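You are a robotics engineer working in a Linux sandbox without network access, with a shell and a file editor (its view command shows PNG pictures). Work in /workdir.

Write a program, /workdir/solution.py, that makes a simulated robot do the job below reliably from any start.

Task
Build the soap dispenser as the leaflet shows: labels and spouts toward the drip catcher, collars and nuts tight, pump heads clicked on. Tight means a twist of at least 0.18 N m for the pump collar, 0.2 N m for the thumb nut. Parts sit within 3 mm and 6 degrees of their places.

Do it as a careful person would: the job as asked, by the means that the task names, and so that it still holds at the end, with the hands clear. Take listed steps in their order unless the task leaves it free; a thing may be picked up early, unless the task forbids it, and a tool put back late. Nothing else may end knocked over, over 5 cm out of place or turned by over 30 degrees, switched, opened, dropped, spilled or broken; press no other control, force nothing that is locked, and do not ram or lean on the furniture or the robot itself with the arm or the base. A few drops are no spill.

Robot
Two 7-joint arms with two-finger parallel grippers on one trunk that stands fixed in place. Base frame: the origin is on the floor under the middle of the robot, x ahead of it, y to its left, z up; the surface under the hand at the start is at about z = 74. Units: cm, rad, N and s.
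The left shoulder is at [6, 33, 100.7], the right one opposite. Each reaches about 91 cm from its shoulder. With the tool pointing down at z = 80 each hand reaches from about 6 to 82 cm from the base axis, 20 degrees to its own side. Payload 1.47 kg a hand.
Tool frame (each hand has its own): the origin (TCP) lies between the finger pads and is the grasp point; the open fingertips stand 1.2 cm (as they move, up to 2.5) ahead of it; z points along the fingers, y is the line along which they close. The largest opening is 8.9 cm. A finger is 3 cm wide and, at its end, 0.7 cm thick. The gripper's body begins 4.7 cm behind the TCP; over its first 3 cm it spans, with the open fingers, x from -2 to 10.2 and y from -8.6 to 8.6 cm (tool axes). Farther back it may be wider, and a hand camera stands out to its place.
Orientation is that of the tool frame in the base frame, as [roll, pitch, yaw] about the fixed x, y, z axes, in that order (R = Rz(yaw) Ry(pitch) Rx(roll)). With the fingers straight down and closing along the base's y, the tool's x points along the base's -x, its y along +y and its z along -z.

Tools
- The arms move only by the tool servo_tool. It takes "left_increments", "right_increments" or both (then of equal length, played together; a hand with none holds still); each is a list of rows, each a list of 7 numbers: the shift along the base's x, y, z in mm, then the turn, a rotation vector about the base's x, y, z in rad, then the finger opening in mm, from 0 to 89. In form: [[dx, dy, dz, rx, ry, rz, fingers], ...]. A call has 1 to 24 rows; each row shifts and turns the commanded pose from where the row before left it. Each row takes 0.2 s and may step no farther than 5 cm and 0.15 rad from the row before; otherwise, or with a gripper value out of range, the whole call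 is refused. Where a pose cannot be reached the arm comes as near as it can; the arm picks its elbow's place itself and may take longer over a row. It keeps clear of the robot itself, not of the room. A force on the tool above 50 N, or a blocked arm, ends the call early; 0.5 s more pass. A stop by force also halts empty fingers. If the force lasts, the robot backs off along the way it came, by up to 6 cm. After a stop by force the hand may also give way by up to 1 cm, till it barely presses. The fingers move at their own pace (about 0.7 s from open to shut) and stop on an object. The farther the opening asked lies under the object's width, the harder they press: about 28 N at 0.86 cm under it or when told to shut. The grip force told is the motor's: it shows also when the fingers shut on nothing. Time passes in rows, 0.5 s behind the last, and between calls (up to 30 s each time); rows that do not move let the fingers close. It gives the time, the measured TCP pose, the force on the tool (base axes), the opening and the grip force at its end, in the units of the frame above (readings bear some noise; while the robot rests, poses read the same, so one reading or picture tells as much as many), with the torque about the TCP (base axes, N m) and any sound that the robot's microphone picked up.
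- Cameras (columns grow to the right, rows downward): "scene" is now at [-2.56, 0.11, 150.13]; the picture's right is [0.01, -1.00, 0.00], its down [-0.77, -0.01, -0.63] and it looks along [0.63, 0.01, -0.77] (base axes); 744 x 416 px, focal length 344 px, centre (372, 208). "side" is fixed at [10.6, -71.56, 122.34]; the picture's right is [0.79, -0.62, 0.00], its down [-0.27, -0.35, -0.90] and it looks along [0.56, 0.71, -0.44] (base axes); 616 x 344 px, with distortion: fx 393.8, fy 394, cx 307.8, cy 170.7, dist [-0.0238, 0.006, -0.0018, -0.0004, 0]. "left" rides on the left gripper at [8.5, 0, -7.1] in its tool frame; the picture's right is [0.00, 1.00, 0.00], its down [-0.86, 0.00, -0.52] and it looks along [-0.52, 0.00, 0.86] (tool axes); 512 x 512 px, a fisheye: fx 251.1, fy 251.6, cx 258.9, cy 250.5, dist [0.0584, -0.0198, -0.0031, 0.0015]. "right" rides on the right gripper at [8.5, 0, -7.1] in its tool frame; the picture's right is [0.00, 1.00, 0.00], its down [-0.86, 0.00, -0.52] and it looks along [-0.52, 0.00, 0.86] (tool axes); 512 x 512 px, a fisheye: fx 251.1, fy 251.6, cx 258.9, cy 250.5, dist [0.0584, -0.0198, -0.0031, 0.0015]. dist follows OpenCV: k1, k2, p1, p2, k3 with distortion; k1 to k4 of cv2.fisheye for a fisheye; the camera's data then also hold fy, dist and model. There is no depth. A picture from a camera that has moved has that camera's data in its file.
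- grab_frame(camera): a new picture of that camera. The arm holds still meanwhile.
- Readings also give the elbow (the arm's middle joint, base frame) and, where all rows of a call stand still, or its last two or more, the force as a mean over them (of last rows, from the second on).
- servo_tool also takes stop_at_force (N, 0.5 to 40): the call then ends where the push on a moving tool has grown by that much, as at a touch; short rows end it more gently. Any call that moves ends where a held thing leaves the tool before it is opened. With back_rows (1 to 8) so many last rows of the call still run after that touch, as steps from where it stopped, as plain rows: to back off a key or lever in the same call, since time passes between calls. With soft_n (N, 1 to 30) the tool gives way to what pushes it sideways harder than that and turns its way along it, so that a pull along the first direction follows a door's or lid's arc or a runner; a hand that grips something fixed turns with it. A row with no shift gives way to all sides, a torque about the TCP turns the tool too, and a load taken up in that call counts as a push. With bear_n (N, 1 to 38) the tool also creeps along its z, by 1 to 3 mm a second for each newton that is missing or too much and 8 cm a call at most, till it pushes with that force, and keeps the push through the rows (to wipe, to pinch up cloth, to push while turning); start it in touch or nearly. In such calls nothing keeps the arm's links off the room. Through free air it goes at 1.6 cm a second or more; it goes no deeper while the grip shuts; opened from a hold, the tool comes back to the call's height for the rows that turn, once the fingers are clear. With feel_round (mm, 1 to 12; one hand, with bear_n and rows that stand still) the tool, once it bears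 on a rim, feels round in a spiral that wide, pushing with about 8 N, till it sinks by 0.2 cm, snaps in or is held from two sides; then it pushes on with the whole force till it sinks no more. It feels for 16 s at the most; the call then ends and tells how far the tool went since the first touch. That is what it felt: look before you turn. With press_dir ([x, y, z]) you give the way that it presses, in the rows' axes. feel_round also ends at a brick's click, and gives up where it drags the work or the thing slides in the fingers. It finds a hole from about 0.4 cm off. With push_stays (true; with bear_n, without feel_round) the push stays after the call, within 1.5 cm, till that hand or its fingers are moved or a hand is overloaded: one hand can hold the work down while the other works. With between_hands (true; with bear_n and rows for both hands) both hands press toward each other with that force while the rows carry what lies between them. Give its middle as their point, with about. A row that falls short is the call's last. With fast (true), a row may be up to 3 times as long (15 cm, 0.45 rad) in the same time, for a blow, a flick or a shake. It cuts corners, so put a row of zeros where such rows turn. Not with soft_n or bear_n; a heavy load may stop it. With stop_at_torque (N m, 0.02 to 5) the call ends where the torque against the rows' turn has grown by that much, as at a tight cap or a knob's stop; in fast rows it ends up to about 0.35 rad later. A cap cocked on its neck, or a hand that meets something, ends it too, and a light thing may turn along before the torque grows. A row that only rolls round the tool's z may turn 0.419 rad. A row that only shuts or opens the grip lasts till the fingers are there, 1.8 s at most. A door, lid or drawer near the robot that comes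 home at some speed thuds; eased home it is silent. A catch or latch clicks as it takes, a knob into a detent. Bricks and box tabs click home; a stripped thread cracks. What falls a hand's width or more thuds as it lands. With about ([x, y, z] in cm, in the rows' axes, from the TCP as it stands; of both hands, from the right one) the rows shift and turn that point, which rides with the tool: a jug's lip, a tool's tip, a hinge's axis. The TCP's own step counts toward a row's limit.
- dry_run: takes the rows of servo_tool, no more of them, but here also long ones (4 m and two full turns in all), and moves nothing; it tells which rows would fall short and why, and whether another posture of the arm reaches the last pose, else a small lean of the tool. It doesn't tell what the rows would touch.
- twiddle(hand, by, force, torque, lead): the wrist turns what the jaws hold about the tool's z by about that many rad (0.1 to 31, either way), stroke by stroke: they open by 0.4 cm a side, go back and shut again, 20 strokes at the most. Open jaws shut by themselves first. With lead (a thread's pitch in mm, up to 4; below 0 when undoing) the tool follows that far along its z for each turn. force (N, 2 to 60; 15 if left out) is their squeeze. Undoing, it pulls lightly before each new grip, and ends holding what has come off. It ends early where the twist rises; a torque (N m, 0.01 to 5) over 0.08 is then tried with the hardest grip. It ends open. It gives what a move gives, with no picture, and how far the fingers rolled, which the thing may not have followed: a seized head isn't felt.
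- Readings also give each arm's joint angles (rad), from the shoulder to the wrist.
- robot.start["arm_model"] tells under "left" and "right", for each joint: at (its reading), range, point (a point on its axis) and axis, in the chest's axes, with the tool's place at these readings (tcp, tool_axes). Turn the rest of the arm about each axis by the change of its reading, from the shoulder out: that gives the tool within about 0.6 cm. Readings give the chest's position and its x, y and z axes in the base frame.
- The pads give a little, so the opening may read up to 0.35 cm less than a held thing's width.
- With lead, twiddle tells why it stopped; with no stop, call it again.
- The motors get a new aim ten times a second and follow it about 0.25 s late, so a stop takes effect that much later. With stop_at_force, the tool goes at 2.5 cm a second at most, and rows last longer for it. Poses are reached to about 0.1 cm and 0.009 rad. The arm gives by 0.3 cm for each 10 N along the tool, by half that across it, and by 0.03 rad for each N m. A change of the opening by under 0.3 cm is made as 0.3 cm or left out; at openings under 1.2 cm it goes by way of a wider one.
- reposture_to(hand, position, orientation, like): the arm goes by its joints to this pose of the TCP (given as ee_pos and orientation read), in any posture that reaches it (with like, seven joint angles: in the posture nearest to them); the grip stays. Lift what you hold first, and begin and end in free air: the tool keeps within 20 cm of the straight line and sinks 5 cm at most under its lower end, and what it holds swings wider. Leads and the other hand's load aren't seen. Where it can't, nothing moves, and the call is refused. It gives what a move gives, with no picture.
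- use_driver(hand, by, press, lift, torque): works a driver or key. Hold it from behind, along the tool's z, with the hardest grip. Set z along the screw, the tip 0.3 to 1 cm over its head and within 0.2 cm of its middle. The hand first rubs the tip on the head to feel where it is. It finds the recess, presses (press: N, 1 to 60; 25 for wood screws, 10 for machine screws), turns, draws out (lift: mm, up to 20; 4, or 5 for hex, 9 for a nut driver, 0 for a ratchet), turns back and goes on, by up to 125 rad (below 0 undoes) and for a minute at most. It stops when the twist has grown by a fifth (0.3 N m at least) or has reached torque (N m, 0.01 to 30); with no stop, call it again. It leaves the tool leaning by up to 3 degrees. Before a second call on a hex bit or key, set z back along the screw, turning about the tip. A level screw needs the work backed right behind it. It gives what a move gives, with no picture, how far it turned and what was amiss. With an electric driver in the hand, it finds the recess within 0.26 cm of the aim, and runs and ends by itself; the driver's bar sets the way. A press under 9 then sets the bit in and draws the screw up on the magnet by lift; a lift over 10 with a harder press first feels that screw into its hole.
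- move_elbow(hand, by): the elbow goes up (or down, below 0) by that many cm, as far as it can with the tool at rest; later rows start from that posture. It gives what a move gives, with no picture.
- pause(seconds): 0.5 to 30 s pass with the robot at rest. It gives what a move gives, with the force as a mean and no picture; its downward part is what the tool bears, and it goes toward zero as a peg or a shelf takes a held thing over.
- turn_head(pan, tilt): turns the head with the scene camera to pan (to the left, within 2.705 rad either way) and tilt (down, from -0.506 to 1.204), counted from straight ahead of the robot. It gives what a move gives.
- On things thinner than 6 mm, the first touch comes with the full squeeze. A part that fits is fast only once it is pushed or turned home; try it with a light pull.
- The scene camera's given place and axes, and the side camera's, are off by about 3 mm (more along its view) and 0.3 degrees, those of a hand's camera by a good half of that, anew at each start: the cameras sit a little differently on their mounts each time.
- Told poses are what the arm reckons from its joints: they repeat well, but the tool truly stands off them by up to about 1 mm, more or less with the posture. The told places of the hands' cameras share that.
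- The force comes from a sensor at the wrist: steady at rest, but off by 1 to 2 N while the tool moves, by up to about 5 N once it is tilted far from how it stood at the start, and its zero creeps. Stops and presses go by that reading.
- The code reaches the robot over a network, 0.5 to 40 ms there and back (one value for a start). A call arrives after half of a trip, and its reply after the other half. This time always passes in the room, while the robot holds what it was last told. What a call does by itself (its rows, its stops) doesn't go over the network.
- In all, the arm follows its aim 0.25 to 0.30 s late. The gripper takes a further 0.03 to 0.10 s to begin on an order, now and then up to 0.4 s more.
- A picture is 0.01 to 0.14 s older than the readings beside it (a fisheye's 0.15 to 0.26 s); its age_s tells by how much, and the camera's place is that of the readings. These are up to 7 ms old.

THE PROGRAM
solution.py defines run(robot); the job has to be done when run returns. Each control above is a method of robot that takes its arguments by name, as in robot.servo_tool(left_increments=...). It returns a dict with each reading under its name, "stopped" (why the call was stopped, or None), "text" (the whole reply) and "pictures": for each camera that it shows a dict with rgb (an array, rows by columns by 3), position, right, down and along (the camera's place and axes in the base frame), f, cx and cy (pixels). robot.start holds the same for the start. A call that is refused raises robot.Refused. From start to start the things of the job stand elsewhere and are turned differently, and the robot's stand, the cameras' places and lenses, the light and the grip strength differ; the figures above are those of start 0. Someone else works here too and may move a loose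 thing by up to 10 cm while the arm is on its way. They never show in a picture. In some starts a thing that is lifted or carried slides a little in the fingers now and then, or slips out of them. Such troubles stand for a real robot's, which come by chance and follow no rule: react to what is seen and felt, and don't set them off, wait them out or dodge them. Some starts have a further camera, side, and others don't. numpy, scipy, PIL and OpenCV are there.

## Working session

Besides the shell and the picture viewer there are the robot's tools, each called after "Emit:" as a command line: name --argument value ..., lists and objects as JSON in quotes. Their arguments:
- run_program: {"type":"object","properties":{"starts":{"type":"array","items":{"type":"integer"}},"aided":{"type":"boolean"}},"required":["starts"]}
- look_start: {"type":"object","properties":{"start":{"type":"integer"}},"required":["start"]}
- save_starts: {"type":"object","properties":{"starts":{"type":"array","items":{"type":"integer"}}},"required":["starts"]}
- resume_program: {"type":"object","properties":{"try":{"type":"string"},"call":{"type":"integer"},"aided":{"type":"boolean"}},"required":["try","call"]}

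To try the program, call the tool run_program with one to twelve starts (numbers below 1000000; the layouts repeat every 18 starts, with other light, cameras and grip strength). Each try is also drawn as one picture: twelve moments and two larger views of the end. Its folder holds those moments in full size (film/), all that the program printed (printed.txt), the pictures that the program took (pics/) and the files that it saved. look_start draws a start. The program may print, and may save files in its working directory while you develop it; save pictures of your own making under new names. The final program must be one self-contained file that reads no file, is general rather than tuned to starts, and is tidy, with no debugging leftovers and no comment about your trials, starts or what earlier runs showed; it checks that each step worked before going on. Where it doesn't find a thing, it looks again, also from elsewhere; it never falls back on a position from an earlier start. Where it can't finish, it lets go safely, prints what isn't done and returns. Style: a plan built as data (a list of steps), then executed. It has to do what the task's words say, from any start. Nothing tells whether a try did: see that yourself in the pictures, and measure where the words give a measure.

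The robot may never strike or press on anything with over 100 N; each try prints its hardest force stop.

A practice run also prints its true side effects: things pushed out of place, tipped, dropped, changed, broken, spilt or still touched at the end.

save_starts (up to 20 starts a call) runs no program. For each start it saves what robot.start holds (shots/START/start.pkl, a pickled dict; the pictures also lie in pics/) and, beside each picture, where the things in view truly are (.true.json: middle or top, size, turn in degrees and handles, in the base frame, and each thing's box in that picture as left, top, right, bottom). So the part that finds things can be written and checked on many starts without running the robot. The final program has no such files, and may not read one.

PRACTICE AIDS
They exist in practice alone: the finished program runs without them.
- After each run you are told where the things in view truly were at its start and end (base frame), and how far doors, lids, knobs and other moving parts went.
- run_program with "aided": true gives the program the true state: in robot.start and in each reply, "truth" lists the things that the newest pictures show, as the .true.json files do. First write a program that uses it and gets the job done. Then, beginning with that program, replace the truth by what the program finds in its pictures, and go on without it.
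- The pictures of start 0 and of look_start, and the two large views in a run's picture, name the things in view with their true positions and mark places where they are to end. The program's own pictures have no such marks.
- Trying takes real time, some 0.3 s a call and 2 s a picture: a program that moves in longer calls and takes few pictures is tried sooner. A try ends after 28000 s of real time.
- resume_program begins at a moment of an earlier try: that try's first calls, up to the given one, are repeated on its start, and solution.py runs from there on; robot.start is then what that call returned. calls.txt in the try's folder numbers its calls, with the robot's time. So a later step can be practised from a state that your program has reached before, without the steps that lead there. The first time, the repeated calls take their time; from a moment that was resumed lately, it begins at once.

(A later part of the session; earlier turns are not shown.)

```bash
cd /workdir; ls; ls src runs; wc -l src/*; cat src/a_geom.py src/b_shape.py
```

```text
cal3.pkl
camtool.py
collect.py
dev.py
edgefit.py
exp.py
lib0.py
m2.py
m_base.py
mont.py
pics
pr.sh
runs
shots
solution.py
src
start0
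t_base.py
tab.py
v
runs:
002_start0
003_start0
004_start0
005_start0
006_start0
007_start0
008_start0
009_start0
010_start0
011_start1
011_start4
011_start6
012_start10
012_start11
012_start14
012_start15
012_start16
012_start17
012_start2
012_start3
012_start5
012_start7
012_start8
012_start9

src:
a_geom.py
b_shape.py
c_view.py
   63 src/a_geom.py
   83 src/b_shape.py
  134 src/c_view.py
  280 total
import math
from dataclasses import dataclass, field, replace
from functools import cached_property

import cv2
import numpy as np
from scipy.spatial.transform import Rotation

rad = math.radians
UP = np.array([0.0, 0.0, 1.0])


# ---------------------------------------------------------------- frames

def turn(vector):
    return Rotation.from_rotvec(vector).as_matrix()


def turn_between(new, old):
    return Rotation.from_matrix(new[:3, :3] @ old[:3, :3].T).as_rotvec()


def frame(position, rotation):
    out = np.eye(4)
    out[:3, :3], out[:3, 3] = rotation, position
    return out


def upright(x, y, z, yaw=0.0):
    return frame((x, y, z), turn(UP * yaw))


def apply(pose, points):
    return np.asarray(points, float) @ pose[:3, :3].T + pose[:3, 3]


def inverse(pose):
    return np.linalg.inv(pose)


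def moved(pose, twist):
    """The pose shifted by twist[:3] and turned about its own origin by twist[3:]."""
    return frame(pose[:3, 3] + twist[:3], turn(twist[3:]) @ pose[:3, :3])


def yaw_of(pose):
    return math.atan2(pose[1, 0], pose[0, 0])


def heading(angle):
    return np.array([math.cos(angle), math.sin(angle), 0.0])


def bearing(vector):
    return math.atan2(vector[1], vector[0])


def wrap(angle, period=2 * math.pi):
    return (angle + period / 2) % period - period / 2


def apart(a, b):
    return math.hypot(a[0] - b[0], a[1] - b[1])


# ---------------------------------------------------------------- shapes

@dataclass(frozen=True)
class Prism:
    """An upright prism on a rectangle with rounded corners; a cylinder if they take it all."""
    half_x: float
    half_y: float
    corner: float
    foot: float
    top: float
    x: float = 0.0
    y: float = 0.0

    def gap(self, points):
        """Level distance from the wall, below 0 inside."""
        q = np.abs(points[..., :2] - (self.x, self.y)) - (self.half_x, self.half_y) + self.corner
        return np.linalg.norm(np.maximum(q, 0), axis=-1) + np.minimum(q.max(-1), 0) - self.corner

    def holds(self, points, slack):
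        z = points[..., 2]
        return (self.gap(points) < slack) & (z > self.foot - slack) & (z < self.top + slack)

    def rim(self, z, inside=0):
        """Edge samples (point, direction, sign) round the wall; inside: +1 lighter, -1 darker."""
        if self.corner == self.half_x == self.half_y:
            angles = np.linspace(0, 2 * math.pi, int(10 + 12 * self.corner), endpoint=False)
            rows = [(*(self.corner * heading(a)), *heading(a + math.pi / 2)) for a in angles]
        else:
            rows = []
            for side in range(4):
                out, half = (self.half_x, self.half_y)[::-1 if side % 2 else 1]
                half -= self.corner + min(0.3, half / 2)
                normal, along = heading(side * math.pi / 2), heading((side + 1) * math.pi / 2)
                rows += [(*(out * normal + s * along), *along)
                         for s in np.linspace(-half, half, int(2 + 3.5 * math.sqrt(half)))]
        return np.column_stack([rows, np.full(len(rows), inside)]) + (self.x, self.y, z, 0, 0, 0, 0)

    def flanks(self, eye):
        """Edge samples on the two upright outlines that are seen from the eye."""
        if self.gap(eye) < 0.1:
            return np.zeros((0, 7))
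        angles = np.linspace(0.01, 2 * math.pi, 72)
        normals = np.column_stack([np.cos(angles), np.sin(angles)])
        core = np.array([self.half_x, self.half_y]) - self.corner
        wall = np.sign(normals) * core + normals * self.corner + (self.x, self.y)
        sight = np.arctan2(*(wall - eye[:2]).T[::-1]) - bearing((self.x, self.y) - eye[:2])
        height = self.top - self.foot
        levels = self.foot + height * np.linspace(0.15, 0.85, int(1 + 2.5 * math.sqrt(height)))
        return np.array([(*wall[pick(wrap(sight))], z, 0, 0, 1, 0)
                         for pick in (np.argmin, np.argmax) for z in levels])


def cylinder(radius, foot, top, x=0.0, y=0.0):
    return Prism(radius, radius, radius, foot, top, x, y)


def block(half_x, half_y, foot, top, x=0.0, y=0.0):
    return Prism(half_x, half_y, 0.0, foot, top, x, y)


def hidden(points, eye, solids):
    """Which points lie behind one of the solids."""
    ways = eye - points
    ways /= np.linalg.norm(ways, axis=1, keepdims=True)
    line = points[:, None] + ways[:, None] * np.geomspace(0.15, 14, 28)[:, None]
    out = np.zeros(len(points), bool)
    for solid in solids:
        out |= solid.holds(line, -0.03).any(1)
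    return out


@dataclass(frozen=True, eq=False)
class Shape:
    """Solids with their edges, in a frame at the middle of the thing's foot."""
    solids: tuple
    rims: tuple
    outlined: tuple = ()

    def edges(self, eye):
        rows = np.vstack([*self.rims, *(self.solids[i].flanks(eye) for i in self.outlined)])
        return rows[~hidden(rows[:, :3], eye, self.solids)]
```

```bash
cd /workdir; cat src/c_view.py dev.py t_base.py
```

```text
# ---------------------------------------------------------------- pictures

def fingertip(opening):
    """How far the fingertips stand ahead of the TCP."""
    return math.sqrt(5.5 ** 2 - (opening / 2 - 0.9) ** 2) - 3.0


def finger_boxes(opening):
    """Boxes (low and high corner, tool frame) round the pad, the finger and the link on the +y side."""
    y, z = opening / 2, fingertip(opening)
    return [((-1.45, y, z - 3.6), (1.45, y + 0.7, z)),
            ((-1.0, y, z - 4.6), (1.0, y + 1.35, z - 1.5)),
            ((-1.2, y + 0.4, z - 6.0), (1.2, y + 2.2, z - 3.8)),
            ((-1.2, y + 1.0, z - 7.5), (1.2, y + 3.8, z - 5.1))]


def corners(low, high):
    return np.array([(x, y, z) for x in (low[0], high[0]) for y in (low[1], high[1])
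                     for z in (low[2], high[2])])


class View:
    """A picture and its camera; for a hand's camera also the tool pose and the finger opening."""

    def __init__(self, picture, tool=None, opening=None):
        self.rgb = np.asarray(picture["rgb"], np.float32)
        u, _, vt = np.linalg.svd(np.array([picture["right"], picture["down"], picture["along"]]).T)
        self.told = self.pose = frame(picture["position"], u @ vt)
        self.focal = np.array([picture["f"], picture.get("fy", picture["f"])])
        self.centre = np.array([picture["cx"], picture["cy"]]) - 0.5
        self.fisheye = picture["dist"] if picture.get("model") == "fisheye" else None
        self.tool, self.opening = tool, opening

    @property
    def eye(self):
        return self.pose[:3, 3]

    def remount(self, correction):
        self.pose = self.told @ correction
        return self

    def project(self, points):
        q = (points - self.eye) @ self.pose[:3, :3]
        if self.fisheye is None:
            return q[..., :2] / np.maximum(q[..., 2:], 1e-3) * self.focal + self.centre
        off = np.hypot(q[..., 0], q[..., 1]) + 1e-9
        angle = np.minimum(np.arctan2(off, q[..., 2]), 1.5)
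        bent = angle * np.polyval([*self.fisheye[::-1], 1], angle ** 2)
        return q[..., :2] * (bent / off)[..., None] * self.focal + self.centre

    @cached_property
    def clear(self):
        """1 where the picture shows the room, 0 on the hand itself and outside the lens's circle."""
        mask = np.ones(self.rgb.shape[:2], np.uint8)
        if self.tool is not None:
            rows, cols = np.indices(mask.shape)
            mask[np.hypot(cols - self.centre[0], rows - self.centre[1]) > 1.1 * self.focal[0]] = 0
            body = self.project(apply(self.tool, [(3.6, 0, -5.0)]))[0]
            mask[int(body[1]):] = 0
            for box in finger_boxes(self.opening):
                for side in (1, -1):
                    outline = self.project(apply(self.tool, corners(*box) * (1, side, 1)))
                    cv2.fillConvexPoly(mask, cv2.convexHull(outline.round().astype(np.int32)), 0)
        return cv2.erode(mask, np.ones((5, 5), np.uint8), borderValue=0).astype(np.float32)

    @staticmethod
    def sample(image, pixels, mode=cv2.INTER_LINEAR):
        pixels = np.asarray(pixels, np.float32)
        out = cv2.remap(image, pixels.reshape(len(pixels), -1, 2), None, mode)
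        return out.reshape(pixels.shape[:-1] + image.shape[2:])

    def find_edges(self, shape, pose, reach):
        """Look for the shape's edges within reach pixels of where the pose puts them.

        Gives the points, their normals in the picture, how far off each edge lies and its strength.
        """
        rows = shape.edges(apply(inverse(pose), self.eye))
        points = apply(pose, rows[:, :3])
        pixels = self.project(points)
        along = self.project(apply(pose, rows[:, :3] + 0.01 * rows[:, 3:6])) - pixels
        along /= np.linalg.norm(along, axis=1, keepdims=True) + 1e-12
        normals = np.column_stack([along[:, 1], -along[:, 0]])
        steps = np.arange(-reach - 1, reach + 1.01, 0.25)
        line = pixels[:, None] + steps[:, None] * normals[:, None]
        profile = sum(self.sample(self.rgb, line + k * along[:, None], cv2.INTER_CUBIC)
                      for k in (-1, 0, 1)) / 3
        slope = (profile[:, 4:] - profile[:, :-4]) / (profile.mean((1, 2), keepdims=True) + 50)
        sign = rows[:, 6:]
        size = np.where(sign == 0, np.sqrt((slope ** 2).mean(2)), np.maximum(sign * slope.mean(2), 0))
        before, here, after = size[:, :-2], size[:, 1:-1], size[:, 2:]
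        steps = steps[3:-3]
        merit = here * (here >= before) * (here >= after) * np.exp(-0.5 * (steps / reach) ** 2)
        best = np.arange(len(rows)), merit.argmax(1)
        bend = before[best] - 2 * here[best] + after[best] - 1e-9
        offsets = steps[best[1]] + 0.25 * np.clip(0.5 * (before[best] - after[best]) / bend, -1, 1)
        strength = np.clip((here[best] - 0.012) / 0.05, 0, 1) * (merit[best] > 0)
        seen = self.sample(self.clear, pixels) > 0.99
        return points[seen], normals[seen], offsets[seen], strength[seen]

    def drift(self, points, normals, twists, origin):
        """Pixels that each edge moves along its normal for a unit of each twist about the origin."""
        shifts = twists[:, None, :3] + np.cross(twists[:, None, 3:], points - origin)
        return ((self.project(points + 1e-4 * shifts) - self.project(points)) * normals).sum(2).T / 1e-4


def robust_step(slopes, offsets, strength, reach, state, spread):
    """The change of state that best explains the edge offsets, with a prior of this spread."""
    step = np.zeros(len(state))
    for width in np.geomspace(reach, max(0.4, reach / 5), 8):
        weight = 0.4 * strength / (1 + ((offsets - slopes @ step) / width) ** 2) ** 2
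        step = np.linalg.solve((slopes.T * weight) @ slopes + np.diag(spread ** -2.0),
                               (slopes.T * weight) @ offsets - state / spread ** 2)
    return step


def fit(shape, pose, views, twists, spread, reaches=(6, 4, 2.5, 2)):
    """Move the pose by the given twists till the shape's edges lie on those in the views."""
    state, spread = np.zeros(len(twists)), np.array(spread, float)
    for reach in reaches:
        now = moved(pose, state @ twists)
        found = [view.find_edges(shape, now, reach) for view in views]
        slopes = np.vstack([view.drift(*f[:2], twists, now[:3, 3]) for view, f in zip(views, found)])
        offsets, strength = (np.concatenate([f[i] for f in found]) for i in (2, 3))
        state += robust_step(slopes, offsets, strength, reach, state, spread)
    return moved(pose, state @ twists)


def support(shape, pose, view):
    """The share of the shape's edges that the view bears out, and the share that it could show."""
    _, _, offsets, strength = view.find_edges(shape, pose, 2)
    count = len(shape.edges(apply(inverse(pose), view.eye)))
    return (strength * np.exp(-0.5 * (offsets / 0.9) ** 2)).sum() / max(len(offsets), 1), len(offsets) / count
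import glob,pickle,os,sys,time
exec(''.join(open(f).read() for f in sorted(glob.glob('/workdir/src/[a-e]_*.py'))))
np.set_printoptions(precision=3,suppress=True,linewidth=200)
RUN={int(d.split('start')[1]):d for d in glob.glob('/workdir/runs/01[12]_start*')}
def loadf(f):
    d=pickle.load(open(f,'rb')); s=d['state']; p=d['pic']
    if p.get('model')!='fisheye': v=View(p); v.hand='scene'
    else:
        h=min(('left','right'),key=lambda h:np.linalg.norm(np.array(p['position'])-s[h+'_ee_pos']))
        v=View(p,frame(s[h+'_ee_pos'],Rotation.from_euler('xyz',s[h+'_orientation']).as_matrix()),s[h+'_grip_width']); v.hand=h
    v.truth=d.get('truth'); v.name=os.path.basename(f)[:-4]
    return v
def load(s,n): return loadf(f'{RUN[s]}/{n}.pkl')
def truth(s): return pickle.load(open(RUN[s]+'/all_truth.pkl','rb'))
def tile(ims,cols,out):
    h=max(i.shape[0] for i in ims); w=max(i.shape[1] for i in ims)
    W=np.zeros(((len(ims)+cols-1)//cols*h,cols*w,3),np.uint8)
    for k,i in enumerate(ims): W[k//cols*h:k//cols*h+i.shape[0],k%cols*w:k%cols*w+i.shape[1]]=i
    cv2.imwrite(out,W)
def draw(v,shape,pose,size=380,text='',gain=1,pad=10):
    E=shape.edges(apply(inverse(pose),v.eye)); uv=v.project(apply(pose,E[:,:3]))
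    c=(uv.min(0)+uv.max(0))/2; half=(uv.max(0)-uv.min(0)).max()/2+pad; sc=size/2/half
    M=np.array([[sc,0,size/2-sc*c[0]],[0,sc,size/2-sc*c[1]]])
    im=np.ascontiguousarray(np.clip(cv2.warpAffine(v.rgb*gain,M,(size,size),flags=cv2.INTER_CUBIC),0,255).astype(np.uint8)[:,:,::-1])
    for p,ok in zip(uv,v.sample(v.clear,uv)): cv2.circle(im,tuple(((M@[*p,1])*16).astype(int)),20,(0,0,255) if ok>.99 else (255,0,0),-1,cv2.LINE_AA,4)
    cv2.putText(im,text or v.name,(3,14),0,0.5,(0,255,255),1)
    return im
from dev import *
def base_shape(p):
    pk=[block(p['ph'],p['phy'],0,p['pz'],0,k*7) for k in(-1,0,1)]
    fi=block(p['chx'],p['chy'],0,p['cz'],p['cx']); fo=block(p['cox'],p['coy'],0,p['cz'],p['cx'])
    pl=block(p['lx'],p['ly'],0,p['lz'],p['lc']); wall=block(p['wx'],p['wy'],0,p['pz']-0.0)
    posts=[cylinder(0.7,1.2,10.5,0,y) for y in(-12.5,12.5)]
    return Shape((wall,*posts),(*[q.rim(q.top,-1) for q in pk],fi.rim(fi.top,-1),fo.rim(fo.top,1)[-30:-9+30-30 or None] if 0 else fo.rim(fo.top,1),pl.rim(pl.top,-1)))
P=dict(ph=2.77,phy=2.77,pz=3.2,cx=-6.1,chx=2.1,chy=10.1,cz=1.8,cox=2.5,coy=10.55,lx=6.25,ly=14.5,lz=1.2,lc=-2.75,wx=3.2,wy=10.2)
def calibrate(shape,pose,views,reaches,zs=0.001):
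    n=len(views); hands=['left','right']
    state=np.zeros(4+12+3*n); spread=np.r_[3,3,zs,0.1,np.tile([.15,.15,.15,.003,.003,.003],2),np.full(3*n,0.03)]
    tw=np.eye(6)[[0,1,2,5]]
    def put():
        for i,v in enumerate(views):
            k=4+6*hands.index(v.hand); v.remount(moved(np.eye(4),state[k:k+6]+np.r_[state[16+3*i:19+3*i],0,0,0]))
        return moved(pose,state[:4]@tw)
    for reach in reaches:
        now=put(); J=[];r=[];w=[]
        for i,v in enumerate(views):
            p,nn,o,s=v.find_edges(shape,now,reach); k=4+6*hands.index(v.hand)
            A=np.zeros((len(o),len(state))); A[:,:4]=v.drift(p,nn,tw,now[:3,3])
            A[:,k:k+6]=-v.drift(p,nn,np.kron(np.eye(2),v.pose[:3,:3].T),v.eye); A[:,16+3*i:19+3*i]=A[:,k:k+3]
            J.append(A);r.append(o);w.append(s)
        state+=robust_step(np.vstack(J),np.concatenate(r),np.concatenate(w),reach,state,spread)
    return put(),state
if __name__=='__main__':
  S=base_shape(P); ALL=[];ST=[];PO=[]
  for s in sorted(RUN):
    vs=[load(s,f'c_{h}{k}') for h in 'lr' for k in range(3)]
    c=vs[3]; best=max(((support(S,upright(x,y,74),c)[0],x,y) for x in (65,70) for y in range(-10,11,5)))
    # coarse by the sum of supports
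    cand=[(np.mean([support(S,p,v)[0] for v in vs[:1]]),p) for x in (65,70) for y in range(-10,11,5) for p in [fit(S,upright(x,y,74),vs[:1],np.eye(6)[[0,1,5]],[1,1,.05])]]
    pose=max(cand,key=lambda c:c[0])[1]
    pose,st=calibrate(S,pose,vs,(6,4,3,2,2))
    ST.append(st[4:10]); ST.append(st[10:16]); PO.append([wrap(pose[0,3],5),wrap(pose[1,3],5),yaw_of(pose)*57.3,np.mean([support(S,pose,v)[0] for v in vs])])
    ALL.append((pose,vs))
  np.set_printoptions(precision=4); print(np.mean(ST,0),np.std(ST,0)); print(np.mean(PO,0),np.std(PO,0))
  # dimension errors: mean offset (cm) for each parameter
  from scipy.optimize import least_squares
  keys=[k for k in P if k not in('wx','wy')]; J=[];r=[];w=[]
  for pose,vs in ALL:
    for v in vs:
        rows=np.vstack(S.rims); keep=~hidden(rows[:,:3],apply(inverse(pose),v.eye),S.solids)
        keep[keep]=v.sample(v.clear,v.project(apply(pose,rows[keep,:3])))>.99
        p,n,o,s=v.find_edges(S,pose,2)
        J.append(np.column_stack([((v.project(apply(pose,np.vstack(base_shape({**P,k:P[k]+1e-4}).rims)[keep,:3]))-v.project(p))*n).sum(1)/1e-4 for k in keys]+[rows[keep,6]]));r.append(o);w.append(s)
  d=robust_step(np.vstack(J),np.concatenate(r),np.concatenate(w),2,np.zeros(len(keys)+1),np.ones(len(keys)+1))
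  print({k:round(float(P[k]+x),3) for k,x in zip(keys,d)},'bias',d[-1])
  tile([draw(v,S,ALL[3][0],500) for v in ALL[3][1]],3,'v/a.png')
```

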